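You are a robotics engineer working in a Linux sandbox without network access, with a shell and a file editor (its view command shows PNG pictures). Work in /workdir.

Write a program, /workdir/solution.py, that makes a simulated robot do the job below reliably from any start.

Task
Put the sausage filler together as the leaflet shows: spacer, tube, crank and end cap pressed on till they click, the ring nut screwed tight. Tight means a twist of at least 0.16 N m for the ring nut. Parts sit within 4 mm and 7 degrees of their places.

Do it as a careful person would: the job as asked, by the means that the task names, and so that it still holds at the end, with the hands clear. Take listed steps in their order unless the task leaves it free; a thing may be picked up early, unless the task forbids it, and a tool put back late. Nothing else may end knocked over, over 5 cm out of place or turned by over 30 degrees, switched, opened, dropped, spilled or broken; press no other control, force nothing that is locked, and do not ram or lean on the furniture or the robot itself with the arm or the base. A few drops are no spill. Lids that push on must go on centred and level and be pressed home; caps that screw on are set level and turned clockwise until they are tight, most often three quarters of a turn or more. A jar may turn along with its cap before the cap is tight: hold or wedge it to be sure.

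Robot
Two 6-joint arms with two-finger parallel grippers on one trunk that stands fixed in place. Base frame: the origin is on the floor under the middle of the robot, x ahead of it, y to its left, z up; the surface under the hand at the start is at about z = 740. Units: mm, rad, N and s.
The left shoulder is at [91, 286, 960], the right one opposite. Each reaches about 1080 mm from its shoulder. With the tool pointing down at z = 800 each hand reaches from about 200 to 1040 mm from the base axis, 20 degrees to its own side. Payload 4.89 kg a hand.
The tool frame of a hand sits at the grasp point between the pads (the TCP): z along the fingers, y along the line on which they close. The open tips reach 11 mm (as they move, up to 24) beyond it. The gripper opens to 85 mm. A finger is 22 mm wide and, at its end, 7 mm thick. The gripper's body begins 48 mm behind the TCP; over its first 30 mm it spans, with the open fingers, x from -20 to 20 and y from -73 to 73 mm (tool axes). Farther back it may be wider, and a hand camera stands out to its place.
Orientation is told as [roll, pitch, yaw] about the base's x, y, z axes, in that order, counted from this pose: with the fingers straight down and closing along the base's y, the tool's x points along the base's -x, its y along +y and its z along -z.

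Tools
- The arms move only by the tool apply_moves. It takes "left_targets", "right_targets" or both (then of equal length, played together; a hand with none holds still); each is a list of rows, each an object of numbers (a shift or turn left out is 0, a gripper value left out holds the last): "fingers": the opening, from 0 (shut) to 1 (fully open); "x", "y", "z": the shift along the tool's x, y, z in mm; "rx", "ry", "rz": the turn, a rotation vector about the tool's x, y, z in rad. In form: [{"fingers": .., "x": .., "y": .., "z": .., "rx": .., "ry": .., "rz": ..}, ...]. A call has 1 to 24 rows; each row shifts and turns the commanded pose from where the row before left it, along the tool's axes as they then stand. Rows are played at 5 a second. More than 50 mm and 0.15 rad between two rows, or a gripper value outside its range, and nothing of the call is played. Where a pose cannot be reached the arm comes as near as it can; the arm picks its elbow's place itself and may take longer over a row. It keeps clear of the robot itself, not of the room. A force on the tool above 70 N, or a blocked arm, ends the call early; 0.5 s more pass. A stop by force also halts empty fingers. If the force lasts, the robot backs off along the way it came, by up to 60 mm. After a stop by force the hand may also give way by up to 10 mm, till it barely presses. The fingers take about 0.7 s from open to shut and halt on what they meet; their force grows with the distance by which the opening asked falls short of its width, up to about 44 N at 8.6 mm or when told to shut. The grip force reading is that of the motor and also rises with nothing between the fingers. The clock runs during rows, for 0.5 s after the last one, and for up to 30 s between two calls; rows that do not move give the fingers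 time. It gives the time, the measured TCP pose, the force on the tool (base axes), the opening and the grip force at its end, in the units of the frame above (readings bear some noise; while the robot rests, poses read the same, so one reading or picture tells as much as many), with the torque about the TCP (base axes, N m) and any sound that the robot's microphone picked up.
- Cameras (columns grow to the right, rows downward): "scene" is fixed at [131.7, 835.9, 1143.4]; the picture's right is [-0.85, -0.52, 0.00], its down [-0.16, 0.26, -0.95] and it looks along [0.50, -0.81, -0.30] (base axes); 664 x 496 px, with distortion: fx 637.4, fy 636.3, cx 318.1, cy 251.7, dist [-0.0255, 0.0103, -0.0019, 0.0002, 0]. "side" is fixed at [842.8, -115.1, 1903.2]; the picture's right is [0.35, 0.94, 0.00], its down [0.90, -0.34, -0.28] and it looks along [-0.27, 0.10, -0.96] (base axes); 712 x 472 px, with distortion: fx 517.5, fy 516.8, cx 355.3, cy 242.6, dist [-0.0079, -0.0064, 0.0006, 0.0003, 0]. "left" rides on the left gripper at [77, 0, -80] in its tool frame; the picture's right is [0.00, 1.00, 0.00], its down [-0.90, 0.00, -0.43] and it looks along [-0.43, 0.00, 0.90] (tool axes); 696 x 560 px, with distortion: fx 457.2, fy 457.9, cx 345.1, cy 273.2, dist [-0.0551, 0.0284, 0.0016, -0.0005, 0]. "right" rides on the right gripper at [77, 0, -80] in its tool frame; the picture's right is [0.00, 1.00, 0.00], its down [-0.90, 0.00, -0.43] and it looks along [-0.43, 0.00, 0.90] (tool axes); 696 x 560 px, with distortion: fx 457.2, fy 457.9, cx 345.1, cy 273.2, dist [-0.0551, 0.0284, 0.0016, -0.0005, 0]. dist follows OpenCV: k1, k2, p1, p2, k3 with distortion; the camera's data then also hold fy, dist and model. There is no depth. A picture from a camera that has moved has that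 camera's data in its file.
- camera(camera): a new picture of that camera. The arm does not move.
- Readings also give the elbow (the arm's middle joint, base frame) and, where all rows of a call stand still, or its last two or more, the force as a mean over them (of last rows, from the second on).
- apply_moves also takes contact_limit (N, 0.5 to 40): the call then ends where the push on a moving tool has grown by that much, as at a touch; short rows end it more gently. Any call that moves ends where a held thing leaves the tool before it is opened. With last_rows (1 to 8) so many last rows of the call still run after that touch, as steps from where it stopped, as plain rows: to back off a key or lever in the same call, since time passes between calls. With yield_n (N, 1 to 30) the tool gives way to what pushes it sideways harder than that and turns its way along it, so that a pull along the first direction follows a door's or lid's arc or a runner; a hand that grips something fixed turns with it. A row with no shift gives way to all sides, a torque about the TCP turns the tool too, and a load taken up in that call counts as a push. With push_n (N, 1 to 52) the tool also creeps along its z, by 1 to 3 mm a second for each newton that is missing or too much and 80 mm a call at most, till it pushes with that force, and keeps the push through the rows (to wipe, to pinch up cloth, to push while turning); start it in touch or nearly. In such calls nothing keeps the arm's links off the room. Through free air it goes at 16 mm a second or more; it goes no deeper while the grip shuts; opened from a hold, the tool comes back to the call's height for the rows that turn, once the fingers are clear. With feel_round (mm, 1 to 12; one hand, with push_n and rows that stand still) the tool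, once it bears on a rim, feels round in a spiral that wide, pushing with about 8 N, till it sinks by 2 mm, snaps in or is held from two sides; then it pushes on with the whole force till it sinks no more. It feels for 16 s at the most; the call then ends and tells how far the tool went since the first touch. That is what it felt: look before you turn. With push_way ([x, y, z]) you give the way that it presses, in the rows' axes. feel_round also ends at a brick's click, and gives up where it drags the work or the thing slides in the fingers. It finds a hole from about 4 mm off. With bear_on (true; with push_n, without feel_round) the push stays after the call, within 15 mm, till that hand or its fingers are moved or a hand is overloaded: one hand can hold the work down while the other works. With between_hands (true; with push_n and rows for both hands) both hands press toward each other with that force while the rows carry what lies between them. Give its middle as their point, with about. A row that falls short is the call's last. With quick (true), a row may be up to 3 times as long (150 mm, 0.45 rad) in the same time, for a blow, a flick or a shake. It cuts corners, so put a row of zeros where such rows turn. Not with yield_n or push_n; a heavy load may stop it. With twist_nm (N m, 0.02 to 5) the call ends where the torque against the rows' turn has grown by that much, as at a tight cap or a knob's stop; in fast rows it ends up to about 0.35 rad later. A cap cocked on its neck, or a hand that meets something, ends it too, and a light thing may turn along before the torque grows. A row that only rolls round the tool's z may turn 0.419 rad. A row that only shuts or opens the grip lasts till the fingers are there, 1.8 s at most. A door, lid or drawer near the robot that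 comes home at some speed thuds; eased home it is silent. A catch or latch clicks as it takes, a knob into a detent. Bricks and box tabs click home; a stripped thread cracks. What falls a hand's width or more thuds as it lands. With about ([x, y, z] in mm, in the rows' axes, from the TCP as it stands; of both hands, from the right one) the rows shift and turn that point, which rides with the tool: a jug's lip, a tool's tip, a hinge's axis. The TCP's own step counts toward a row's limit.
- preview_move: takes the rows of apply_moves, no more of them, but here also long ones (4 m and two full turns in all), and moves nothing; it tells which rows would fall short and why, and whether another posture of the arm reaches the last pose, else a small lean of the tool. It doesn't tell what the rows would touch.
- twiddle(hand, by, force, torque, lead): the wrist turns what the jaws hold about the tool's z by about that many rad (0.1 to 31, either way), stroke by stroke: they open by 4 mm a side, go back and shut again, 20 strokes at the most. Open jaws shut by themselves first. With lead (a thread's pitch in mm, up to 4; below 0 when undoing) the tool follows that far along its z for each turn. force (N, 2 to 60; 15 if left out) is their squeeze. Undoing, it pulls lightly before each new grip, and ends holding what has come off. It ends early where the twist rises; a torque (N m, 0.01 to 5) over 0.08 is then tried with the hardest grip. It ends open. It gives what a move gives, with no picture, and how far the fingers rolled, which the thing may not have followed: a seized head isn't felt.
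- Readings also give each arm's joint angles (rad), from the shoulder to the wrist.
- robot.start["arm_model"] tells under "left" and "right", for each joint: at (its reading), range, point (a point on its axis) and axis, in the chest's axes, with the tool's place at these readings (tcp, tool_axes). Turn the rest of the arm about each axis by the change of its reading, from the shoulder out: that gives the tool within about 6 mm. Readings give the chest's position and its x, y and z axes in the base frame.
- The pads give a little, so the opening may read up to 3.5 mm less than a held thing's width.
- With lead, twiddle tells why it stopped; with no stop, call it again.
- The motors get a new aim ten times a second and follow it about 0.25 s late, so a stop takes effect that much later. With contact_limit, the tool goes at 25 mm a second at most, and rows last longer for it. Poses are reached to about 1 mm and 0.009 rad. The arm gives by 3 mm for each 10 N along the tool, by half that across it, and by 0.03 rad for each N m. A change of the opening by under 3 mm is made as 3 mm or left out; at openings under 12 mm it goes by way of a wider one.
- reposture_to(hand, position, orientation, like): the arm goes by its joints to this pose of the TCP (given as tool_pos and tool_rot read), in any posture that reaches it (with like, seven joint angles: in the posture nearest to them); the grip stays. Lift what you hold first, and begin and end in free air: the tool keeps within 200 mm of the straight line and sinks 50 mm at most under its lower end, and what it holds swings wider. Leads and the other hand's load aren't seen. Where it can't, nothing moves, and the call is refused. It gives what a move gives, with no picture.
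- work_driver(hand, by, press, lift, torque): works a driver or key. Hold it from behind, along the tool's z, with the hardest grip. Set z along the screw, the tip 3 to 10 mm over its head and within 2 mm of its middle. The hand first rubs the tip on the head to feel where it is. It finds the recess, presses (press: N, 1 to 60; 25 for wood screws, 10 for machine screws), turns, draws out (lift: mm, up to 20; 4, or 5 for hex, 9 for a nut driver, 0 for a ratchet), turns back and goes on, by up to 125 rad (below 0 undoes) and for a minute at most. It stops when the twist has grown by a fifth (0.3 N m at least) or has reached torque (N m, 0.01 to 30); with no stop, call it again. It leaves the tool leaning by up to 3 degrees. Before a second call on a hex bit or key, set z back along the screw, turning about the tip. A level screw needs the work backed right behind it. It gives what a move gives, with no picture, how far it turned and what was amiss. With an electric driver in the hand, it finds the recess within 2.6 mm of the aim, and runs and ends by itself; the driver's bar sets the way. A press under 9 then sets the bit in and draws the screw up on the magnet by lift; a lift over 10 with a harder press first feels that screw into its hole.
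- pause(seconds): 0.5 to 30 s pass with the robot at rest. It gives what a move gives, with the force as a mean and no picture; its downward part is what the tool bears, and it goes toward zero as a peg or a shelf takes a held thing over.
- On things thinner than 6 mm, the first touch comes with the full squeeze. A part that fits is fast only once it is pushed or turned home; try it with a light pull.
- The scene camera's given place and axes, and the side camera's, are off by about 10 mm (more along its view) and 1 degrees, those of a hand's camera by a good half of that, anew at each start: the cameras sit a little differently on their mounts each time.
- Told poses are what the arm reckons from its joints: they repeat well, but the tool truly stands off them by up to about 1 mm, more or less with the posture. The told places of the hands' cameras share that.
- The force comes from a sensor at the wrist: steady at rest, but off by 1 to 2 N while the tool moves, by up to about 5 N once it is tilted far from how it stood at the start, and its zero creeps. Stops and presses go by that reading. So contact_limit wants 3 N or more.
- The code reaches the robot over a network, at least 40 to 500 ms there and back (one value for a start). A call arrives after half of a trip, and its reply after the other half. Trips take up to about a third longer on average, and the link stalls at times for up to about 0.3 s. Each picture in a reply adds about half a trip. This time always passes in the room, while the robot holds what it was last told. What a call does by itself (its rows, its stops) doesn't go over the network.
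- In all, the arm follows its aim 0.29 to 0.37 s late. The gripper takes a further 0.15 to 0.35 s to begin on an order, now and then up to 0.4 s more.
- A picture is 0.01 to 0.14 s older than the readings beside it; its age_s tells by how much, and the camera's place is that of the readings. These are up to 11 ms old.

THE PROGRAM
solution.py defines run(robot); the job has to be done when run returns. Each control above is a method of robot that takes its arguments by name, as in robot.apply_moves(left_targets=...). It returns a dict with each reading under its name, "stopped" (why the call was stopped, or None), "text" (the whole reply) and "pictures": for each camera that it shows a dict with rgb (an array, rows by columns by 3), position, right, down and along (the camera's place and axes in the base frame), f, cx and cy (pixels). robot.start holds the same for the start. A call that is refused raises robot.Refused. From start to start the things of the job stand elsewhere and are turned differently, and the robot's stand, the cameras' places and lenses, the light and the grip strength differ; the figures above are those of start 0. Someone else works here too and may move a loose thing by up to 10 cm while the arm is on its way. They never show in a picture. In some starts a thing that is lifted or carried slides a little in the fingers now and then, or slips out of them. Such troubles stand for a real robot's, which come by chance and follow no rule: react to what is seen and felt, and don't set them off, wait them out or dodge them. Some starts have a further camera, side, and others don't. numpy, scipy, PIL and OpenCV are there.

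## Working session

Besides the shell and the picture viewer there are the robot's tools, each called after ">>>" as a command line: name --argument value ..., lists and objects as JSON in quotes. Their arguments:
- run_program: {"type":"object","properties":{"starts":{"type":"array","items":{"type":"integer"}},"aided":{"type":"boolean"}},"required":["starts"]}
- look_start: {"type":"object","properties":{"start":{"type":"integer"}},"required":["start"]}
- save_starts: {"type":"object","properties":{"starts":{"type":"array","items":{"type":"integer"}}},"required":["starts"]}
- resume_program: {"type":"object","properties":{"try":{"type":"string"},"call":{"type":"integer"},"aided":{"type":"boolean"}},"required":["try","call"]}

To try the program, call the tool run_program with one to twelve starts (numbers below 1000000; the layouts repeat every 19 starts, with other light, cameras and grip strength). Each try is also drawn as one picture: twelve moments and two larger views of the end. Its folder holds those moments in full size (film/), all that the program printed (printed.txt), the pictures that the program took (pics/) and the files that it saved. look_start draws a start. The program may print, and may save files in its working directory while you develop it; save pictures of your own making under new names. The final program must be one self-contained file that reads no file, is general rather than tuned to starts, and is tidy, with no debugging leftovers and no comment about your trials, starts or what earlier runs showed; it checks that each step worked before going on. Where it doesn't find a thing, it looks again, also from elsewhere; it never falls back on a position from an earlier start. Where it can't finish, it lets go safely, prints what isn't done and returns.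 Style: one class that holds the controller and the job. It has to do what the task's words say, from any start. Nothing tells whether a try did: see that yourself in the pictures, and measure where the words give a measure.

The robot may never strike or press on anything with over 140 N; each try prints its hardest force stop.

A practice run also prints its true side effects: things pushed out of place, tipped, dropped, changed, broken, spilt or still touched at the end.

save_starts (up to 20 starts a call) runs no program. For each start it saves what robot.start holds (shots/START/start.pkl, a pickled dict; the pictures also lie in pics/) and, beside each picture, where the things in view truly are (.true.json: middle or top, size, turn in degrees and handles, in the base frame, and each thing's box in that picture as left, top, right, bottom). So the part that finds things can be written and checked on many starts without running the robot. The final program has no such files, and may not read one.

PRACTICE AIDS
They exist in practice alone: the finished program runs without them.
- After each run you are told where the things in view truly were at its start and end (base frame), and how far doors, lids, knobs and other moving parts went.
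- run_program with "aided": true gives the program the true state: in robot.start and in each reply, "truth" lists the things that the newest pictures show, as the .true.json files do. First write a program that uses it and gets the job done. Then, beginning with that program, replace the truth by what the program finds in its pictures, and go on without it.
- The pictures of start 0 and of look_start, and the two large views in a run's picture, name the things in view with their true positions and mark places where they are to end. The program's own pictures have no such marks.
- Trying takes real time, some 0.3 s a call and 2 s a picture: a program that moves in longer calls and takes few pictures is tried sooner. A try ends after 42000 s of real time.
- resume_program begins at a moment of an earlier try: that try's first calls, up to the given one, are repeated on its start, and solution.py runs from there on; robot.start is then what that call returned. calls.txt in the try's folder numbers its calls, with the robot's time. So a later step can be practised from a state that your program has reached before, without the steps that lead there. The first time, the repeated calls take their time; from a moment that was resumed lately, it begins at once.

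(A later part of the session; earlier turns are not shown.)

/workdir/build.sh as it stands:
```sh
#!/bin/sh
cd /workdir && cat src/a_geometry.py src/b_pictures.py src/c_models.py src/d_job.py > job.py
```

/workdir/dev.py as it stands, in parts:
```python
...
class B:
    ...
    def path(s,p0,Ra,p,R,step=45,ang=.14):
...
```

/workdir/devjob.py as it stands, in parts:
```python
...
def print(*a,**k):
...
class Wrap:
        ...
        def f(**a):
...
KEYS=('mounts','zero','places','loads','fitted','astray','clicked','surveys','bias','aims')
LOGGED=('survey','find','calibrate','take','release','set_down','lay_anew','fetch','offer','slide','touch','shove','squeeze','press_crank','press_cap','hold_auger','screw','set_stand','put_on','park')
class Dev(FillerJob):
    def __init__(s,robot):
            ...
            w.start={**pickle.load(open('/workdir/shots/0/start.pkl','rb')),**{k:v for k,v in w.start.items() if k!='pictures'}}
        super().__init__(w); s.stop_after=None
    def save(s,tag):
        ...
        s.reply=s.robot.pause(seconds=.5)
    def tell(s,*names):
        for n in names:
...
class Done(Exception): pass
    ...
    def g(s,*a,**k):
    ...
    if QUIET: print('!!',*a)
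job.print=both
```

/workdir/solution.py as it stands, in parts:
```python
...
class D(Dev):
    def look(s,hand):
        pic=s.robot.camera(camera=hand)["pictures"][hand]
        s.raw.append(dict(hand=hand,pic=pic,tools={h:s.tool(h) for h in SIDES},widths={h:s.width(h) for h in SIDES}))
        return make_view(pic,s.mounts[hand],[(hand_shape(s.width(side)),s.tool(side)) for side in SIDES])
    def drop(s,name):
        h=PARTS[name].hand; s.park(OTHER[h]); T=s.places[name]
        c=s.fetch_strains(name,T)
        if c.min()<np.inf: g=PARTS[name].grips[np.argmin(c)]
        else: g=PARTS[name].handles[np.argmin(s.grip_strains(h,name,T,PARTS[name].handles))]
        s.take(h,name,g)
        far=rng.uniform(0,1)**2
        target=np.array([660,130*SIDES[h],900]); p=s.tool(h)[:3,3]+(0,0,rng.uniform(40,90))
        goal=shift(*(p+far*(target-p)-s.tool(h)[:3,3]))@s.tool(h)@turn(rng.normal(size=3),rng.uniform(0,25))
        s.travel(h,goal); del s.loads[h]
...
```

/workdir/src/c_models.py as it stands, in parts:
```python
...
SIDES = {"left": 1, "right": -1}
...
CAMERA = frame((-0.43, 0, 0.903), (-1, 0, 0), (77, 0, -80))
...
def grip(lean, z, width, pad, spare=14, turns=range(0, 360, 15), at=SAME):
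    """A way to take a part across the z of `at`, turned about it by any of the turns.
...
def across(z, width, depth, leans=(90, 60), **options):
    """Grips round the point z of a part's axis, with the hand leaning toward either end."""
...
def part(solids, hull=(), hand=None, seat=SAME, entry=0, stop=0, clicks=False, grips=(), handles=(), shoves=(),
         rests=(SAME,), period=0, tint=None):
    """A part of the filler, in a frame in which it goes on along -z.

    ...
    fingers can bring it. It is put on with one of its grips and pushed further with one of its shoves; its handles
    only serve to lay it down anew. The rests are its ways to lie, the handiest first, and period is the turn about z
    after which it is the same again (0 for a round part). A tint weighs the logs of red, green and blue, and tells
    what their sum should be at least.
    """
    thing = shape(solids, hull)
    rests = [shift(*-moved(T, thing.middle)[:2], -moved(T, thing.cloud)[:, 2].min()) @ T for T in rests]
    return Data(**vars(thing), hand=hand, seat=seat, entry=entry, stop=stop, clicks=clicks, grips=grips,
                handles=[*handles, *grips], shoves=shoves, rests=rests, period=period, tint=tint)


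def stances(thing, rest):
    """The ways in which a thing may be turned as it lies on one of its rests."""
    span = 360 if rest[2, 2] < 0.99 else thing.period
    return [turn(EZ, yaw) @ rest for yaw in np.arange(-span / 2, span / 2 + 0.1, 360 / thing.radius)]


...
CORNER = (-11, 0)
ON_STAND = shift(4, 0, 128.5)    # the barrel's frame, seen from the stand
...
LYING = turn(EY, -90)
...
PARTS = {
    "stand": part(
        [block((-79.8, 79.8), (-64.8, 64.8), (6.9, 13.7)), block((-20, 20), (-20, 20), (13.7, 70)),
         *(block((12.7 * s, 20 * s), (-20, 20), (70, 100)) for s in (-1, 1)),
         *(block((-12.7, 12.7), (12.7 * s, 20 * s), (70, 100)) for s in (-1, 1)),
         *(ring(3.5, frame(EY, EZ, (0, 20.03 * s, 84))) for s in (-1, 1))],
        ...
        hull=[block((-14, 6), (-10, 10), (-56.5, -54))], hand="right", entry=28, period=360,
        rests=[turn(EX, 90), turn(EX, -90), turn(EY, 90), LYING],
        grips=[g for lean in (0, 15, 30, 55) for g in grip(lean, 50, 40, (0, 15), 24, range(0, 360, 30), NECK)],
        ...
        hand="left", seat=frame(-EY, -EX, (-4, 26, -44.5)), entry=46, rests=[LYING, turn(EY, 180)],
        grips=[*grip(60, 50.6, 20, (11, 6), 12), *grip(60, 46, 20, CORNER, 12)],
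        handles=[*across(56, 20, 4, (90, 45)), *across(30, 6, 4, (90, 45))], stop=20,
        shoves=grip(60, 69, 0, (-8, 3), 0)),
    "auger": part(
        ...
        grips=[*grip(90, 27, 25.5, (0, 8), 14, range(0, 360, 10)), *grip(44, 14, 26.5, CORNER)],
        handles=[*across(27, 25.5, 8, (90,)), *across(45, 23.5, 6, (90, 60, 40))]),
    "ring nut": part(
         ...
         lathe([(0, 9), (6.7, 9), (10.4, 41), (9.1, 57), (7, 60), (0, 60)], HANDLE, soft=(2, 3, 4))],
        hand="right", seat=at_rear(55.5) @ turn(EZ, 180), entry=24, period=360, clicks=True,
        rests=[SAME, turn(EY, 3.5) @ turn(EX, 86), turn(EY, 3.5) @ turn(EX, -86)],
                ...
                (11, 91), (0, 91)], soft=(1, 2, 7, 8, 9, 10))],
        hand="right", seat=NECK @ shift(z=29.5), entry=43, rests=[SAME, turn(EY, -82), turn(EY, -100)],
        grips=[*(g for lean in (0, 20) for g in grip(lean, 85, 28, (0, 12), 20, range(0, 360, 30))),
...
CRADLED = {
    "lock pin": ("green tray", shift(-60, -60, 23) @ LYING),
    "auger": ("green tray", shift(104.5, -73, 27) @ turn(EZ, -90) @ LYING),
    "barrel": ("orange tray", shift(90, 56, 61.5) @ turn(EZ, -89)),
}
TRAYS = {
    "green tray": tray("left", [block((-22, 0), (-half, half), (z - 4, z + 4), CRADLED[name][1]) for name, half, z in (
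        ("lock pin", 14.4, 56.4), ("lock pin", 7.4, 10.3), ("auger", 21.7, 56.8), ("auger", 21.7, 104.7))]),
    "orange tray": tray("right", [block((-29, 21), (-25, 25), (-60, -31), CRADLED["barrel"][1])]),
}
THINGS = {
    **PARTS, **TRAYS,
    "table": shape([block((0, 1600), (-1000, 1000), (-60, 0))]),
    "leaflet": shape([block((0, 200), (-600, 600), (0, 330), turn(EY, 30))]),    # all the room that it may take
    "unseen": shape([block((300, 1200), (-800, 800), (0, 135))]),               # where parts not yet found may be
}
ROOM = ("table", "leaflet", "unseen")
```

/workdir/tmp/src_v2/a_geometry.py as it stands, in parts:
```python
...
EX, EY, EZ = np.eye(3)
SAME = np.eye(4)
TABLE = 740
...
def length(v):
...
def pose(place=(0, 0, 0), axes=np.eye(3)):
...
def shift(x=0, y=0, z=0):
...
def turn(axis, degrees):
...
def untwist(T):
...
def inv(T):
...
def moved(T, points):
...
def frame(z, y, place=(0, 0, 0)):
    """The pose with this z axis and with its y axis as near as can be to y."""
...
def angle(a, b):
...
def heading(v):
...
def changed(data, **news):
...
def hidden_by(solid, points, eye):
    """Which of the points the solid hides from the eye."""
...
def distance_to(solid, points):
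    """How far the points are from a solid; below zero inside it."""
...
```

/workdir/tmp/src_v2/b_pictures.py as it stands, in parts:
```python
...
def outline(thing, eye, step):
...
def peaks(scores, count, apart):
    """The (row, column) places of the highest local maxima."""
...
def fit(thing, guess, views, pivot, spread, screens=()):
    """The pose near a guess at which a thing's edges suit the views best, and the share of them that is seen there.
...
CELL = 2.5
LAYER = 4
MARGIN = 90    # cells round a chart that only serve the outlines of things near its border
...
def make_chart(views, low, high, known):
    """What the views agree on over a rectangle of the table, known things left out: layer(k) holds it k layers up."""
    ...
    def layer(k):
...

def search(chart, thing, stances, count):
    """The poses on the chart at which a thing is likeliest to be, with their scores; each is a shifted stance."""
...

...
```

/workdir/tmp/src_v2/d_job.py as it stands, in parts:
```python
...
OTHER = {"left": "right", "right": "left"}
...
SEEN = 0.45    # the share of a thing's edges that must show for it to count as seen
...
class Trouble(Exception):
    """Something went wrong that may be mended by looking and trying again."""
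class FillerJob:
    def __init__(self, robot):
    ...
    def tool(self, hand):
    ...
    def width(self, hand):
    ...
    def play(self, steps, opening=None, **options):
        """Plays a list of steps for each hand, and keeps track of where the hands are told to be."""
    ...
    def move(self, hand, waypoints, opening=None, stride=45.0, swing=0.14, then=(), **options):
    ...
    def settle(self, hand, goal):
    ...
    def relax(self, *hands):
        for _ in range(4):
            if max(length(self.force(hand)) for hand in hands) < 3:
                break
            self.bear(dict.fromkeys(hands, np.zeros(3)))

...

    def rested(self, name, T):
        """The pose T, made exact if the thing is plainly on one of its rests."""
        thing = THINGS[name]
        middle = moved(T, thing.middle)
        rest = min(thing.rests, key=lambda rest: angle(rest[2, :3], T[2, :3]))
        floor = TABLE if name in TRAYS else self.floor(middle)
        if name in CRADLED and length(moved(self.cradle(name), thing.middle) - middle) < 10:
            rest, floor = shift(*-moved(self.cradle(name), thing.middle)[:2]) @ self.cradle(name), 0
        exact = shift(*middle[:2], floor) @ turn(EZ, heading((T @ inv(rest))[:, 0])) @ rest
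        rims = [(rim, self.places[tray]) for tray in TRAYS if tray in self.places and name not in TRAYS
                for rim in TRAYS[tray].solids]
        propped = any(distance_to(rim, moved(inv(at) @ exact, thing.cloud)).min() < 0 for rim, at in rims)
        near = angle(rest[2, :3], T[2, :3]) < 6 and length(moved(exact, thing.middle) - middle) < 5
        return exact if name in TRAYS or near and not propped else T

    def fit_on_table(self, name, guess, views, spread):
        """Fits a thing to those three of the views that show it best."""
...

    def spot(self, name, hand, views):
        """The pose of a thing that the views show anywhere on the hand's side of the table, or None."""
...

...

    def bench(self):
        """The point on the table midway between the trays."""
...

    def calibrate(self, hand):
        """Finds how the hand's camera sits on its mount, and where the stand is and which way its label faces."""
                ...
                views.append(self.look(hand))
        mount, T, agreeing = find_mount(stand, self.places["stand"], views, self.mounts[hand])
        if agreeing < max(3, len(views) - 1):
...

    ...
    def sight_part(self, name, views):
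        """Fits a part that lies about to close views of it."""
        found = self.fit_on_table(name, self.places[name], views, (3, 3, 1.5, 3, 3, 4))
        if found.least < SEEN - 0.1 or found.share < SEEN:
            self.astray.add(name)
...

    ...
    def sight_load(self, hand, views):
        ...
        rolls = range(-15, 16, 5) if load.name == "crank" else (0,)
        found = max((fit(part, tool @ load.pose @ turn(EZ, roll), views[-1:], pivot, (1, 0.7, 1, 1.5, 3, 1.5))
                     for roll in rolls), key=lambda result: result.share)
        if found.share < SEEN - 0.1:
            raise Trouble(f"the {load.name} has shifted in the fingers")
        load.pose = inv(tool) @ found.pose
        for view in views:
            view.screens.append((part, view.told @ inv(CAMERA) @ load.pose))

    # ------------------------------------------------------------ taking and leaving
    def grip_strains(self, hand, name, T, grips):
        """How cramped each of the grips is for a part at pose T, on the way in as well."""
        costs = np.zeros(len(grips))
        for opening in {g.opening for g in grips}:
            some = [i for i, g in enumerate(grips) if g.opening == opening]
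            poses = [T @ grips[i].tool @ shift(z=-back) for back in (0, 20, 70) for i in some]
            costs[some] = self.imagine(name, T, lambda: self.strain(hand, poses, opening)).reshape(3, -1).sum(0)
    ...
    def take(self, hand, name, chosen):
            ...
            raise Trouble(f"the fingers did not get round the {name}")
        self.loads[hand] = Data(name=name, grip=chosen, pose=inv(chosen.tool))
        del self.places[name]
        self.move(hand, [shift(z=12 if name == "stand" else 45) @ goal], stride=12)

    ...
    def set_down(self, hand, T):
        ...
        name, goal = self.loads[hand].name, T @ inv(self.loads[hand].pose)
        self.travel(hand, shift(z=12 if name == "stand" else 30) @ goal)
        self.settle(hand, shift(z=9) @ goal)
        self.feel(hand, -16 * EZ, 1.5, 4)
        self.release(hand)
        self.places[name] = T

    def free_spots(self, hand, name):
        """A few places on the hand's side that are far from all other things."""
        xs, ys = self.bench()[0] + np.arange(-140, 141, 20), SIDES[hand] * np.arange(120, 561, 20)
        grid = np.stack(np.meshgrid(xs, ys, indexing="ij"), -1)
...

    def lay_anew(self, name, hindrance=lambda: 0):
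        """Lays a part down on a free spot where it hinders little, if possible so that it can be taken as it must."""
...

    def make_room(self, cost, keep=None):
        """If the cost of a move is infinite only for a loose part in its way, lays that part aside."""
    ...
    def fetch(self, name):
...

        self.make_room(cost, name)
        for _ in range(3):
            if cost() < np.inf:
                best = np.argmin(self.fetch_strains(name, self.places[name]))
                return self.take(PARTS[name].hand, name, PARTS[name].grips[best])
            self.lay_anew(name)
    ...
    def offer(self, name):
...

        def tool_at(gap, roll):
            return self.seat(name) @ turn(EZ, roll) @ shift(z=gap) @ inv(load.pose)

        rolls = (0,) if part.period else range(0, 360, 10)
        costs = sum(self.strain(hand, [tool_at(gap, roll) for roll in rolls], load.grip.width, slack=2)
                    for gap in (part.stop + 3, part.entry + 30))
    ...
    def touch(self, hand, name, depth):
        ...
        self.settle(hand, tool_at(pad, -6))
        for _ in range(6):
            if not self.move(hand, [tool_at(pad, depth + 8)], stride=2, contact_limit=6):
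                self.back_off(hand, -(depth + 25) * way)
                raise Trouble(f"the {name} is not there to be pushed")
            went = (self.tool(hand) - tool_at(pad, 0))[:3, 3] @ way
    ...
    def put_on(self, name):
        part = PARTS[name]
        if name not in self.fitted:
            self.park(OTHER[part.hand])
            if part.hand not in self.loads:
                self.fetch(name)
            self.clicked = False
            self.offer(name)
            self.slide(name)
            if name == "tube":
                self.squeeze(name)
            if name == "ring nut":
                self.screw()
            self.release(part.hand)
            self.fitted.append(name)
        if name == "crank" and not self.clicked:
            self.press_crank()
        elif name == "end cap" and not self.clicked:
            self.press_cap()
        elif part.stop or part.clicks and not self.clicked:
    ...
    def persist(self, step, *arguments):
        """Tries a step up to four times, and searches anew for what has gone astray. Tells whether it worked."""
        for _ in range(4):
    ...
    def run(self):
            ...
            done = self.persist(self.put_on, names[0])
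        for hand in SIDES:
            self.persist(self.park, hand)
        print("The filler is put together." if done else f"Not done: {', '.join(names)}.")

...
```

```bash
cd /workdir && python - <<'E'
p='/workdir/src/c_models.py'; s=open(p).read()
def rep(a,b):
    global s
    assert a in s, a
    s=s.replace(a,b)
rep('''        grips=[*grip(60, 50.6, 20, (11, 6), 12), *grip(60, 46, 20, CORNER, 12)],
        handles=[*across(56, 20, 4, (90, 45)), *across(30, 6, 4, (90, 45))], stop=20,
        shoves=grip(60, 69, 0, (-8, 3), 0)),''','''        grips=grip(60, 50.6, 20, (11, 6), 12), handles=[*across(56, 20, 4, (90,)), *across(30, 6, 2, (55,))],
        stop=20, shoves=grip(60, 69, 0, (-8, 3), 0)),''')
rep("rests=[turn(EX, 90), turn(EX, -90), turn(EY, 90), LYING],","rests=[turn(EX, 92.5), turn(EX, -92.5), turn(EY, 90), LYING],")
rep("rests=[SAME, turn(EY, -82), turn(EY, -100)],","rests=[SAME, turn(EY, -82)],")
rep('''*across(45, 23.5, 6, (90, 60, 40))]),''','''*across(45, 23.5, 6, (90, 60, 40))], laid_out=2,
        shoves=grip(44, 10.7, 32, CORNER)),''')
rep('''entry=24, period=360, clicks=True,''','''entry=24, period=360, clicks=True, laid_out=3,''')
rep('''         rests=(SAME,), period=0, tint=None):''','''         rests=(SAME,), laid_out=1, period=0, tint=None):''')
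rep('''    only serve to lay it down anew. The rests are its ways to lie, the handiest first, and period is the turn about z
    after which it is the same again (0 for a round part). A tint weighs the logs of red, green and blue, and tells
    what their sum should be at least.
''','''    only serve to lay it down anew. The rests are its ways to lie, the handiest first; it is laid out on one of the
    first laid_out of them. period is the turn about z after which it is the same again (0 for a round part). A tint
    weighs the logs of red, green and blue, and tells what their sum should be at least.
''')
rep('''    rests = [shift(*-moved(T, thing.middle)[:2], -moved(T, thing.cloud)[:, 2].min()) @ T for T in rests]
''','''    rests = [grounded(thing, T) for T in rests]
''')
rep("shoves=shoves, rests=rests, period=period, tint=tint)","shoves=shoves, rests=rests, laid_out=rests[:laid_out], period=period, tint=tint)")
rep('''def stances(thing, rest):
    """The ways in which a thing may be turned as it lies on one of its rests."""
    span = 360 if rest[2, 2] < 0.99 else thing.period
    return [turn(EZ, yaw) @ rest for yaw in np.arange(-span / 2, span / 2 + 0.1, 360 / thing.radius)]
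''','''def grounded(thing, T):
    """The pose T, shifted so that the thing stands over the origin."""
    return shift(*-moved(T, thing.middle)[:2], -moved(T, thing.cloud)[:, 2].min()) @ T


def tumbles(thing, step):
    """A part's rests, and all the ways in which it may lean on something, some degrees apart."""
    return [*thing.rests, *(grounded(thing, turn(EY, -tilt) @ turn(EZ, roll)) for tilt in np.arange(0, 181, step)
                            for roll in np.arange(0, thing.period or 1, step / max(np.sin(np.radians(tilt)), 0.01)))]
''')
open(p,'w').write(s)

p='/workdir/src/b_pictures.py'; s=open(p).read()
i=s.index('def search(chart')
s=s[:i]+'''def search(chart, thing, rest):
    """The three poses on the chart at which a thing is likeliest to lie on this rest, each with its score."""
    @functools.cache
    def tinted(k):
        return np.clip(np.tensordot(thing.tint[:3], chart.layer(k)[2:], 1) - thing.tint[3], -0.3, 0.3) - 0.3

    eye = moved(inv(rest), (1, 2, 2000))
    points, tangents = outline(thing, eye, max(4.0, thing.radius / 9))
    hidden = np.any([hidden_by(solid, points, eye) for solid in thing.bulk], 0)
    points, tangents = moved(rest, points), tangents @ rest[:3, :3].T
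    shown = ~hidden & (np.abs(tangents[:, 2]) < 0.5)
    span = 360 if abs(rest[2, 2]) < 0.99 else thing.period
    best, yaws = np.full(chart.size, -np.inf), np.zeros(chart.size)
    for yaw in np.arange(-span / 2, span / 2 + 0.1, 360 / thing.radius):
        cells = np.round(moved(turn(EZ, yaw), points[shown]) / (CELL, CELL, LAYER)).astype(int) + (MARGIN, MARGIN, 0)
        twice = 2 * np.radians(yaw + heading(tangents[shown].T))
        scores = np.zeros(chart.size, np.float32)
        for (a, b, k), cos, sin in zip(cells.tolist(), np.cos(twice).tolist(), np.sin(twice).tolist()):
            window = np.s_[a:a + chart.size[0], b:b + chart.size[1]]
            scores -= cos * chart.layer(k)[0][window] + sin * chart.layer(k)[1][window]
            if thing.tint:
                scores += 0.5 * tinted(k)[window]
        scores /= len(cells) + 1
        best, yaws = np.maximum(best, scores), np.where(scores > best, yaw, yaws)
    return [(shift(*(chart.low + CELL * cell), TABLE) @ turn(EZ, yaws[tuple(cell)]) @ rest, best[tuple(cell)])
            for cell in peaks(best, 3, 3)]
'''
open(p,'w').write(s)

p='/workdir/src/d_job.py'; s=open(p).read()
i,j=s.index('    def rested('),s.index('    def fit_on_table(')
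s=s[:i]+'''    def rested(self, name, T):
        """The pose T, made exact if the thing is plainly on one of its rests."""
        thing = THINGS[name]
        middle, roll = moved(T, thing.middle), SAME if thing.period else turn(EZ, -heading(T[2]))
        rest = min((rest @ roll for rest in thing.rests), key=lambda rest: angle(rest[2, :3], T[2, :3]))
        floor = TABLE if name in TRAYS else self.floor(middle)
        if name in CRADLED and length(moved(self.cradle(name), thing.middle) - middle) < 10:
            rest, floor = shift(*-moved(self.cradle(name), thing.middle)[:2]) @ self.cradle(name) @ roll, 0
        exact = shift(*middle[:2], floor) @ turn(EZ, heading((T @ inv(rest))[:, 0])) @ rest
        rims = [(rim, self.places[tray]) for tray in TRAYS if tray in self.places and name not in TRAYS
                for rim in TRAYS[tray].solids]
        propped = any(distance_to(rim, moved(inv(at) @ exact, thing.cloud)).min() < 0 for rim, at in rims)
        near = angle(rest[2, :3], T[2, :3]) < 6 and length(moved(exact, thing.middle) - middle) < 5
        return exact if name in TRAYS or near and not propped else T

'''+s[j:]
i,j=s.index('    def spot('),s.index('    def bench(')
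s=s[:i]+'''    def spot(self, name, views, corners, rests):
        """The poses between two corners of the table at which the views may show a thing, the likeliest first."""
        thing = THINGS[name]
        chart = make_chart(views, *np.sort(corners, 0), self.things(name, *ROOM, *self.fitted))
        tries = sorted((each for rest in rests for each in search(chart, thing, rest)), key=lambda each: -each[1])
        guesses = [T if name in TRAYS else shift(z=self.floor(moved(T, thing.middle)) - TABLE) @ T
                   for T, score in tries[:5 if len(rests) < 4 else 16] if score >= tries[0][1] - 0.1]
        spread = (4, 4, 4, 1, 1, 2) if thing.radius > 100 else (3, 3, 2.5, 4, 4, 5)
        return sorted((self.fit_on_table(name, T, views, spread) for T in guesses), key=lambda found: -found.share)

    def half(self, hand, name):
        """Two corners of the hand's side of the table."""
        near, far = (480, 1040) if name in TRAYS else self.bench()[0] + np.array([-195, 200])
        return (near, -160 * SIDES[hand]), (far, 680 * SIDES[hand])

    def find_laid_out(self, name, hand, views):
        """The pose of a thing that lies as it was laid out, or None."""
        if name in CRADLED:
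            found = self.fit_on_table(name, self.cradle(name), views, (2, 2, 0.5, 0.5, 0.5, 2))
        else:
            found = self.spot(name, views, self.half(hand, name), THINGS[name].laid_out)[0]
        return found.pose if found.share > SEEN - 0.1 * (name in CRADLED) else None

    def find_tumbled(self, name, hand, views):
        """The pose of a part that may lie in any way, or None. The likeliest places get a close look."""
        part, tried = PARTS[name], []
        for rough in self.spot(name, views, self.half(hand, name), tumbles(part, 45 if part.period else 22.5)):
            middle = moved(rough.pose, part.middle)
            if len(tried) < 3 and rough.share > 0.3 and all(length(middle - other) > 30 for other in tried):
                tried.append(middle)
                views = self.imagine(name, rough.pose, lambda: self.look_round(hand, middle, 4, 0.85))
                fits = views and self.spot(name, views, middle[:2] + [(-35, -35), (35, 35)], tumbles(part, 15))
                if fits and fits[0].share > SEEN + 0.1:
                    return fits[0].pose
        return None

    def find(self, name, known=None):
        """Finds a thing in the known surveys, or else in new ones."""
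        first = THINGS[name].hand or "left"
        for hand in (first, first, OTHER[first])[:3 if name in PARTS else 2]:
            views = known[hand] if known else self.survey(hand)
            for view in views:
                view.eye = view.told @ self.mounts[hand]
            T = (self.find_laid_out if known or name in (*TRAYS, "stand") else self.find_tumbled)(name, hand, views)
            known = None
            if T is not None:
                break
        else:
            raise Trouble(f"the {name} is nowhere to be seen")
        if name in self.fitted:
            before = self.places[name]
            self.shift_filler(T @ turn(EZ, 180 * (T[:, 0] @ before[:, 0] < 0)) @ inv(before))
        else:
            self.places[name] = T
        self.astray.discard(name)

'''+s[j:]
i,j=s.index('    def calibrate('),s.index('        mount, T, agreeing')
s=s[:i]+'''    def look_round(self, hand, point, count, scale=1.0):
        """Up to so many pictures of a point from different sides."""
        views = []
        for bearing, dip, distance in ((0, 60, 270), (60, 50, 260), (100, 70, 240), (0, 85, 230), (-60, 50, 260),
                                       (-100, 70, 240), (25, 42, 300), (-25, 72, 330), (45, 65, 260), (-45, 40, 280)):
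            eye = shift(*point) @ turn(EZ, bearing) @ turn(EY, dip) @ frame(EX, EZ) @ shift(z=-scale * distance)
            goal = eye @ inv(CAMERA)
            waypoints = len(views) < count and self.strain(hand, [goal], 85)[0] < 5 and self.route(hand, goal, 85)
            if waypoints:
                self.move(hand, waypoints, 85)
                views.append(self.look(hand))
        return views

    def calibrate(self, hand):
        """Finds how the hand's camera sits on its mount, and where the stand is and which way its label faces."""
        self.park(OTHER[hand])
        stand, views = PARTS["stand"], self.look_round(hand, (*self.places["stand"][:2, 3], TABLE + 50), 6)
'''+s[j:]
rep('''        found = self.fit_on_table(name, self.places[name], views, (3, 3, 1.5, 3, 3, 4))
''','''        found = self.fit_on_table(name, self.places[name], views, (3, 3, 1.5, 3, 3, 4))
''')
rep('''        found = max((fit(part, tool @ load.pose @ turn(EZ, roll), views[-1:], pivot, (1, 0.7, 1, 1.5, 3, 1.5))
                     for roll in rolls), key=lambda result: result.share)
        if found.share < SEEN - 0.1:
''','''        found = max((fit(part, tool @ load.pose @ turn(EZ, roll), views[-1:], pivot, (1, 0.7, 1, 1.5, 3, 1.5))
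                     for roll in rolls), key=lambda result: result.share)
        for sag in (0, -12, 12, -24, 24) if found.share < SEEN + 0.15 else ():
            guess = pivot @ turn(EY, sag) @ inv(pivot) @ tool @ load.pose
            slid = fit(part, guess, views[-1:], pivot, (4, 0.7, 4, 2, 6, 2))
            found = slid if slid.share > found.share + 0.05 else found
        if found.share < SEEN - 0.1:
''')
rep('''        costs = np.zeros(len(grips))
        for opening in {g.opening for g in grips}:
            some = [i for i, g in enumerate(grips) if g.opening == opening]
''','''        costs = np.full(len(grips), np.inf)
        downward = [i for i, g in enumerate(grips) if T[2] @ g.tool[:, 2] < -0.3]
        for opening in {grips[i].opening for i in downward}:
            some = [i for i in downward if grips[i].opening == opening]
''')
rep("self.loads[hand] = Data(name=name, grip=chosen, pose=inv(chosen.tool))\n        del self.places[name]\n",
    "self.loads[hand] = Data(name=name, grip=chosen, pose=inv(chosen.tool), home=self.places.pop(name), offers=0)\n")
rep('''        self.travel(hand, shift(z=12 if name == "stand" else 30) @ goal)
        self.settle(hand, shift(z=9) @ goal)
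        self.feel(hand, -16 * EZ, 1.5, 4)
''','''        height = 12 if name == "stand" else 35
        self.travel(hand, shift(z=height) @ goal)
        self.settle(hand, shift(z=height) @ goal)
        if not self.feel(hand, (6 - height) * EZ, 4.5):
            self.feel(hand, -13 * EZ, 1.5, 4)
''')
i,j=s.index('    def lay_anew('),s.index('    def make_room(')
s=s[:i]+'''    def layings(self, hand, name, hindrance):
        """The ways for a hand to lay a part down on a free spot: each a cost, a handle and the part's new pose."""
        part = PARTS[name]
        now = self.grip_strains(hand, name, self.places[name], part.handles)
        kinds = {}
        for i in np.argsort(now):
            handle = part.handles[i]
            level = handle if part.period else changed(handle, tool=handle.unturned)
            if now[i] < np.inf and len(kinds) < 24:
                kinds.setdefault(level.tool.tobytes(), (now[i], handle, level))
        for spot, rank, yaw in itertools.product(self.free_spots(name), range(len(part.rests)), range(0, 360, 30)):
            T = shift(*spot, self.floor((*spot, 0))) @ turn(EZ, yaw) @ part.rests[rank]
            costs = self.grip_strains(hand, name, shift(z=1) @ T, [level for _, _, level in kinds.values()])
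            if np.any(costs < np.inf):
                later = min(self.fetch_strains(name, T).min(), 200 + 100 * rank) + self.imagine(name, T, hindrance)
                for cost, (first, handle, level) in zip(costs, kinds.values()):
                    yield first + cost + later, handle, T @ level.tool @ inv(handle.tool)

    def lay_anew(self, name, hindrance=lambda: 0):
        """Lays a part down where it hinders little, if possible so that it can then be taken as it must."""
        for hand in (PARTS[name].hand, OTHER[PARTS[name].hand]):
            self.park(OTHER[hand])
            cost, handle, T = min(self.layings(hand, name, hindrance), key=lambda way: way[0], default=(np.inf, 0, 0))
            if cost < np.inf:
                self.take(hand, name, handle)
                self.set_down(hand, T)
                return
        raise Trouble(f"there is no way to take the {name}")

'''+s[j:]
rep('''    def free_spots(self, hand, name):
        """A few places on the hand's side that are far from all other things."""
''','''    def free_spots(self, name):
        """A few places on a part's side of the table that are far from all other things."""
        hand = PARTS[name].hand
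''')
rep('''        self.make_room(cost, name)
        for _ in range(3):
            if cost() < np.inf:
''','''        self.make_room(cost, name)
        for _ in range(4):
            self.park(OTHER[PARTS[name].hand])
            if cost() < np.inf:
''')
rep('''        def tool_at(gap, roll):
            return self.seat(name) @ turn(EZ, roll) @ shift(z=gap) @ inv(load.pose)

''','''        def tool_at(gap, roll):
            return self.seat(name) @ turn(EZ, roll) @ shift(z=gap) @ inv(load.pose)

        load.offers += 1
''')
rep('''        if name not in self.fitted:
            self.park(OTHER[part.hand])
            if part.hand not in self.loads:
                self.fetch(name)
''','''        if name not in self.fitted:
            self.park(OTHER[part.hand])
            if part.hand not in self.loads:
                self.fetch(name)
''')
rep('''            if name == "tube":
                self.squeeze(name)
            if name == "ring nut":
                self.screw()
            self.release(part.hand)
            self.fitted.append(name)
''','''            try:
                if name == "tube":
                    self.squeeze(name)
                if name == "ring nut":
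                    self.screw()
            finally:
                if part.hand in self.loads:
                    self.release(part.hand)
                    self.fitted.append(name)
''')
rep('''        for _ in range(4):
            try:
                for name in''','''        for _ in range(6):
            try:
                self.put_back(lambda load: load.offers != 1 and load.name not in CRADLED)
                for name in''')
rep('''    def free_spots(self, name):''','''    def put_back(self, which=lambda load: True):
        """Puts what the hands still hold back where they took it."""
        for hand, load in list(self.loads.items()):
            if which(load):
                self.set_down(hand, load.home)

    def free_spots(self, name):''')
rep('''        for hand in SIDES:
            self.persist(self.park, hand)
        print(''','''        self.persist(self.put_back)
        for hand in SIDES:
            self.persist(self.park, hand)
        print(''')
rep("Tries a step up to four times,","Tries a step up to six times,")
open(p,'w').write(s)
E
./build.sh; grep -n "def imagine" -A8 src/d_job.py; ./py -c "
from devjob import *
for n,p in PARTS.items(): print(n,len(p.grips),len(p.handles),round(p.radius),len(tumbles(p,45 if p.period else 22.5)),len(tumbles(p,15)))"
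```

```text
449:    def imagine(self, name, T, cost):
450-        """What the cost would be if a part were at another pose."""
451-        places, self.places = self.places, {**self.places, name: T}
452-        value = cost()
453-        self.places = places
454-        return value
455-
456-    def layings(self, hand, name, hindrance):
457-        """The ways for a hand to lay a part down on a free spot: each a cost, a handle and the part's new pose."""
stand 8 8 115 13 99
barrel 48 72 72 26 192
lock pin 24 120 39 11 15
auger 36 228 69 10 14
spacer 24 216 29 12 16
tube 60 252 45 11 15
ring nut 24 216 39 12 16
thrust collar 24 216 19 11 15
crank 5 65 62 25 191
end cap 24 216 19 12 16
hopper 96 120 62 13 17
pusher 48 192 53 11 15
```

```bash
cd /workdir && python - <<'E'
p='/workdir/src/d_job.py'; s=open(p).read()
def rep(a,b):
    global s
    assert a in s, a
    s=s.replace(a,b)
rep('''        value = cost()
        self.places = places
        return value
''','''        try:
            return cost()
        finally:
            self.places = places
''')
rep("load.offers != 1 and load.name not in CRADLED","load.offers == 0 or load.offers > 1 and load.name not in CRADLED")
rep('''        self.persist(self.put_back)
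''','''        self.astray.clear()
        self.persist(self.put_back)
''')
open(p,'w').write(s)
p='/workdir/devjob.py'; s=open(p).read()
rep('''    def tell(s,*names):''','''    def look(s,hand):
        v=super().look(hand); v.rec=dict(n=s.robot.n,hand=hand,tools={h:s.tool(h) for h in SIDES},widths={h:s.width(h) for h in SIDES},mount=s.mounts[hand]); return v
    def spot(s,name,views,corners,rests):
        t0=time.time(); loud=len(rests)<4
        if not loud: job.fit=_fit
        try: r=super().spot(name,views,corners,rests)
        finally: job.fit=logged_fit
        if not loud:
            s.spots.append(dict(name=name,recs=[v.rec for v in views],corners=corners,places=dict(s.places),fitted=list(s.fitted),truth=s.robot.truth.get(name),best=r[0].pose))
            pickle.dump(s.spots,open('spots.pkl','wb'))
            print('  spot%d'%(len(s.spots)-1),name,' '.join('%.2f(%.0f,%.0f,%.0f t%.0f)'%(f.share,*moved(f.pose,THINGS[name].middle),angle(f.pose[:3,2],EZ)) for f in r[:5]),'%.0fs'%(time.time()-t0))
        return r
    def tell(s,*names):''')
rep("super().__init__(w); s.stop_after=None","super().__init__(w); s.stop_after=None; s.spots=[]")
rep("'set_down','lay_anew'","'set_down','find_tumbled','lay_anew'")
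open(p,'w').write(s)
E
./build.sh; cat > exp_chaos.py <<'E'
import sys; sys.path.insert(0,'/workdir')
from devjob import *
class D(Dev):
    def seat(s,name): return s.places['stand']@ON_STAND@PARTS[name].seat
    def again(s,name):
        h=PARTS[name].hand; s.park(OTHER[h])
        if h not in s.loads: s.fetch(name)
        if name not in s.dropped:
            s.dropped.add(name); R=s.aims[h][:3,:3]
            s.move(h,[shift(*rng.uniform((-30,-30,5),(30,30,50)))@s.aims[h]@turn(rng.normal(size=3),rng.uniform(0,25))])
            del s.loads[h]; s.astray.add(name)
            s.play({h:[np.r_[(R.T@(rng.uniform(-15,5),-10*SIDES[h],20)),0,0,0]]*4},min(85,s.width(h)+25))
            raise Trouble('DROP '+name)
        s.move(h,[shift(z=40)@s.aims[h]]); s.sight_load(h,[s.look(h)]); s.tell(name)
        print('GOT',name,untwist(s.loads[h].pose@s.loads[h].grip.tool)*(1,1,1,57,57,57))
        s.put_back()
def run(robot):
    global rng
    rng=np.random.default_rng(int(os.getcwd().split('start')[-1]))
    j=D(robot); j.dropped=set()
    j.persist(j.take_stock); j.persist(j.set_stand)
    for n in ['ring nut','spacer','tube','lock pin','auger','end cap','thrust collar','crank','pusher','hopper','barrel']:
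        if not j.persist(j.again,n): print('FAILED',n); j.astray.clear(); j.persist(j.put_back)
E
sed -i 's/^job.print=both/job.print=both if not os.path.exists("\/workdir\/HUSH") else (lambda *a: print("!!",*a))/' devjob.py; touch HUSH; cp exp_chaos.py solution.py; ./py tmp/t6.py 2>&1 | tail -3; cat tmp/t6.py | grep -n "spot"
```

```text
    raise value
TypeError: FillerJob.spot() missing 1 required positional argument: 'rests'
14:        h=THINGS[n].hand or 'left'; log.clear(); T=j.spot(n,h,V[h])
```

```bash
cd /workdir && sed -i 's/log.clear(); T=j.spot(n,h,V\[h\])/log.clear()\n        for v in V[h]: v.eye=v.told@j.mounts[h]\n        T=j.find_laid_out(n,h,V[h])/' tmp/t6.py && ./py tmp/t6.py 2>&1 | cut -c1-260
```

```text
19 gre:67/9 ora:65/8 sta:58/8 gre:74/1 ora:69/2 loc:50/1 aug:64/1 bar:79/1 hop:74/1 spa:83/2 rin:82/2 thr:83/1 end:75/1 pus:66/1 tub:80/1 cra:75(49)/1 12s
20 gre:72/1 ora:55/12 sta:72/1 gre:74/2 ora:65/3 loc:64/1 aug:66/2 bar:84/0 hop:82/1 spa:84/1 rin:83/1 thr:86/1 end:80/1 pus:76/1 tub:90/1 cra:80/0 11s
21 gre:80/5 ora:65/7 sta:66/4 gre:79/1 ora:64/1 loc:65/1 aug:70/1 bar:82/1 hop:84/1 spa:85/1 rin:85/1 thr:85/1 end:79/1 pus:79/1 tub:86/1 cra:72(54)/2 11s
22 gre:78/5 ora:50(47)/10 sta:74/5 gre:80/1 ora:65(53)/1 loc:68/1 aug:73/2 bar:75/1 hop:82/1 spa:85/1[t10~11] rin:84/0 thr:81/1 end:72/0 pus:71/1 tub:83(60)/1 cra:78/1 12s
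23 gre:76/5 ora:59/6 sta:61/8 gre:73/1 ora:61/1 loc:66/1 aug:70/0 bar:80/2 hop:79/1 spa:87/0 rin:87/1 thr:81/2 end:78/1 pus:72/2 tub:84/1 cra:83(52)/2 11s
24 gre:78/2 ora:67/5 sta:79/3 gre:79/1 ora:74/1 loc:65/1 aug:71/1 bar:78/0 hop:78/1 spa:86/0 rin:85/1 thr:83/1 end:74/1 pus:73/1 tub:86/0 cra:74/1 11s
25 gre:79/6 ora:64/4 sta:70/5 gre:76/2 ora:61/3 loc:64/1 aug:65/3 bar:69/1 hop:71/2 spa:81/3 rin:83/2 thr:73/1 end:67/1 pus:69/1 tub:77/3 cra:63/3 10s
26 gre:70/4 ora:76/13 sta:69/3 gre:74/2 ora:77/2 loc:66/0 aug:61/2 bar:83/1 hop:83/1 spa:77/1 rin:85/1 thr:85/2 end:84/2 pus:79/2 tub:80/1 cra:76(61)/2 11s
27 gre:83/3 ora:61/8 sta:66/4 gre:84/2 ora:70/1 loc:69/2 aug:70/3 bar:79/1 hop:84/1 spa:86/2 rin:86/2 thr:84/1 end:76/1 pus:73/1 tub:88/2 cra:81(59)/1 10s
28 gre:80/5 ora:61/8 sta:57/4 gre:83/1 ora:63/1 loc:68/1 aug:75/1 bar:80/0 hop:80/0 spa:86/1 rin:84/1 thr:81/0 end:81/1 pus:75/1 tub:84/1 cra:72/2 10s
29 gre:65/9 ora:65/6 sta:61/7 gre:73/0 ora:72/2 loc:59/1 aug:56/1 bar:76/1 hop:76/1 spa:75/2 rin:81/1 thr:83/1 end:77/1 pus:74/1 tub:74/1 cra:69(40)/3 11s
30 gre:70/7 ora:65/6 sta:66/5 gre:77/1 ora:67/1 loc:66/0 aug:70/1 bar:78/1 hop:80/1 spa:81/0 rin:85/1 thr:78/2 end:78/1 pus:69/1 tub:74/1 cra:82(60)/2 11s
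31 gre:74/5 ora:59/2 sta:64/8 gre:81/1 ora:65/1 loc:63/1 aug:68/2 bar:78/1 hop:75/1 spa:83/1 rin:85/1 thr:81/1 end:77/0 pus:66/1 tub:87/2 cra:65(48)/1 11s
32 gre:77/4 ora:64/2 sta:65/3 gre:77/1 ora:67/1 loc:51/1 aug:71/1 bar:80/1 hop:81/1 spa:86/1 rin:86/2 thr:85/0 end:81/0 pus:77/1 tub:88/1 cra:73(63)/0 11s
33 gre:69/5 ora:68/10 sta:57/7 gre:71/2 ora:70/3 loc:62/1 aug:60/1 bar:76/2 hop:73/1 spa:83/1 rin:85/1 thr:81/1 end:75/1 pus:78/1 tub:79(46)/1[t95~94] cra:80(45)/2 11s
34 gre:72/4 ora:67(59)/5 sta:67/2 gre:78/1 ora:69(59)/1 loc:63/0 aug:70/1 bar:79/1 hop:80/1 spa:84/0 rin:86/1 thr:81/1 end:72/1 pus:66/1 tub:84/1 cra:68(51)/2 11s
35 gre:75/1 ora:62/6 sta:67/3 gre:83/2 ora:63/2 loc:66/1 aug:69/1 bar:74/1 hop:70/0 spa:86/1 rin:87/1 thr:79/1 end:72/0 pus:67/1 tub:85/0 cra:70/1 10s
36 gre:81/6 ora:75/4 sta:74/5 gre:80/1 ora:74/1 loc:66/1 aug:72/1 bar:78/0 hop:71/1 spa:88/2 rin:85/2 thr:78/1 end:72/1 pus:66/1 tub:82/2 cra:74(50)/1 10s
37 gre:68/9 ora:61/7 sta:57/7 gre:72/0 ora:64/2 loc:62/1 aug:64/1 bar:73/2 hop:72/3 spa:78/1 rin:72/2 thr:75/2 end:76/2 pus:72/2 tub:75/1 cra:71(53)/2 10s
```

>>> run_program --starts '[53,54]' --aided true

```text
start 53: the program ran to its end; ended at 3057 s after 1472 calls; force stops 0; side effects: none; picture: runs/047_start53/film.png
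truly, at the start (base frame, mm): filler stand middle [651.0, 33.0, 790.0], turned -78.0 degrees; filler barrel middle [782.0, -188.0, 807.0], turned -88.0 degrees; lock pin middle [599.0, 332.0, 763.0], turned -93.0 degrees; feed auger middle [799.0, 372.0, 767.0], turned -3.0 degrees; thrust collar middle [635.0, -403.0, 745.0], turned 5.0 degrees; feed hopper middle [789.0, -312.0, 768.0], turned -89.0 degrees; meat pusher middle [581.0, -293.0, 789.0], turned -14.0 degrees; star spacer middle [772.0, 488.0, 752.0], turned -12.0 degrees; sausage tube middle [711.0, 337.0, 761.0], turned -111.0 degrees; ring nut middle [608.0, 419.0, 759.0], turned 168.0 degrees; hand crank middle [603.0, -168.0, 756.0], turned -165.0 degrees; end cap middle [587.0, -428.0, 749.0], turned 173.0 degrees; green tray middle [696.0, 387.0, 754.0], turned -93.0 degrees; orange tray middle [693.0, -245.0, 755.0], turned -89.0 degrees
truly, at the end (base frame, mm): filler stand middle [660.0, 6.0, 790.0], turned -90.0 degrees; filler barrel middle [651.0, -161.0, 767.0], turned -177.0 degrees; lock pin middle [573.0, 336.0, 757.0], turned 58.0 degrees; feed auger middle [802.0, 367.0, 767.0], turned 174.0 degrees; thrust collar middle [699.0, -476.0, 753.0], turned 58.0 degrees; feed hopper middle [758.0, -348.0, 768.0], turned -90.0 degrees; meat pusher middle [605.0, -343.0, 765.0], turned 131.0 degrees; star spacer middle [810.0, 484.0, 752.0], turned -13.0 degrees; sausage tube middle [759.0, 377.0, 760.0], turned -51.0 degrees; ring nut middle [573.0, 419.0, 759.0], turned 154.0 degrees; hand crank middle [654.0, -558.0, 770.0], turned -180.0 degrees; end cap middle [575.0, -498.0, 749.0], turned 12.0 degrees; green tray middle [698.0, 387.0, 754.0], turned -96.0 degrees; orange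 tray middle [693.0, -245.0, 755.0], turned -89.0 degrees

start 54: the program ran to its end; ended at 4505 s after 1982 calls; force stops 0; side effects: none; picture: runs/047_start54/film.png
truly, at the start (base frame, mm): filler stand middle [669.0, -19.0, 790.0], turned -9.0 degrees; filler barrel middle [773.0, -274.0, 807.0], turned -88.0 degrees; lock pin middle [617.0, 180.0, 763.0], turned -91.0 degrees; feed auger middle [815.0, 227.0, 767.0], turned -1.0 degrees; thrust collar middle [616.0, -349.0, 749.0], turned -78.0 degrees; feed hopper middle [740.0, -538.0, 764.0], turned -91.0 degrees; meat pusher middle [594.0, -446.0, 789.0], turned 87.0 degrees; star spacer middle [698.0, 428.0, 748.0], turned 35.0 degrees; sausage tube middle [757.0, 234.0, 761.0], turned -88.0 degrees; ring nut middle [658.0, 294.0, 759.0], turned -82.0 degrees; hand crank middle [550.0, -278.0, 756.0], turned -76.0 degrees; end cap middle [718.0, -313.0, 753.0], turned 142.0 degrees; green tray middle [711.0, 238.0, 754.0], turned -91.0 degrees; orange tray middle [684.0, -332.0, 755.0], turned -89.0 degrees
truly, at the end (base frame, mm):
```

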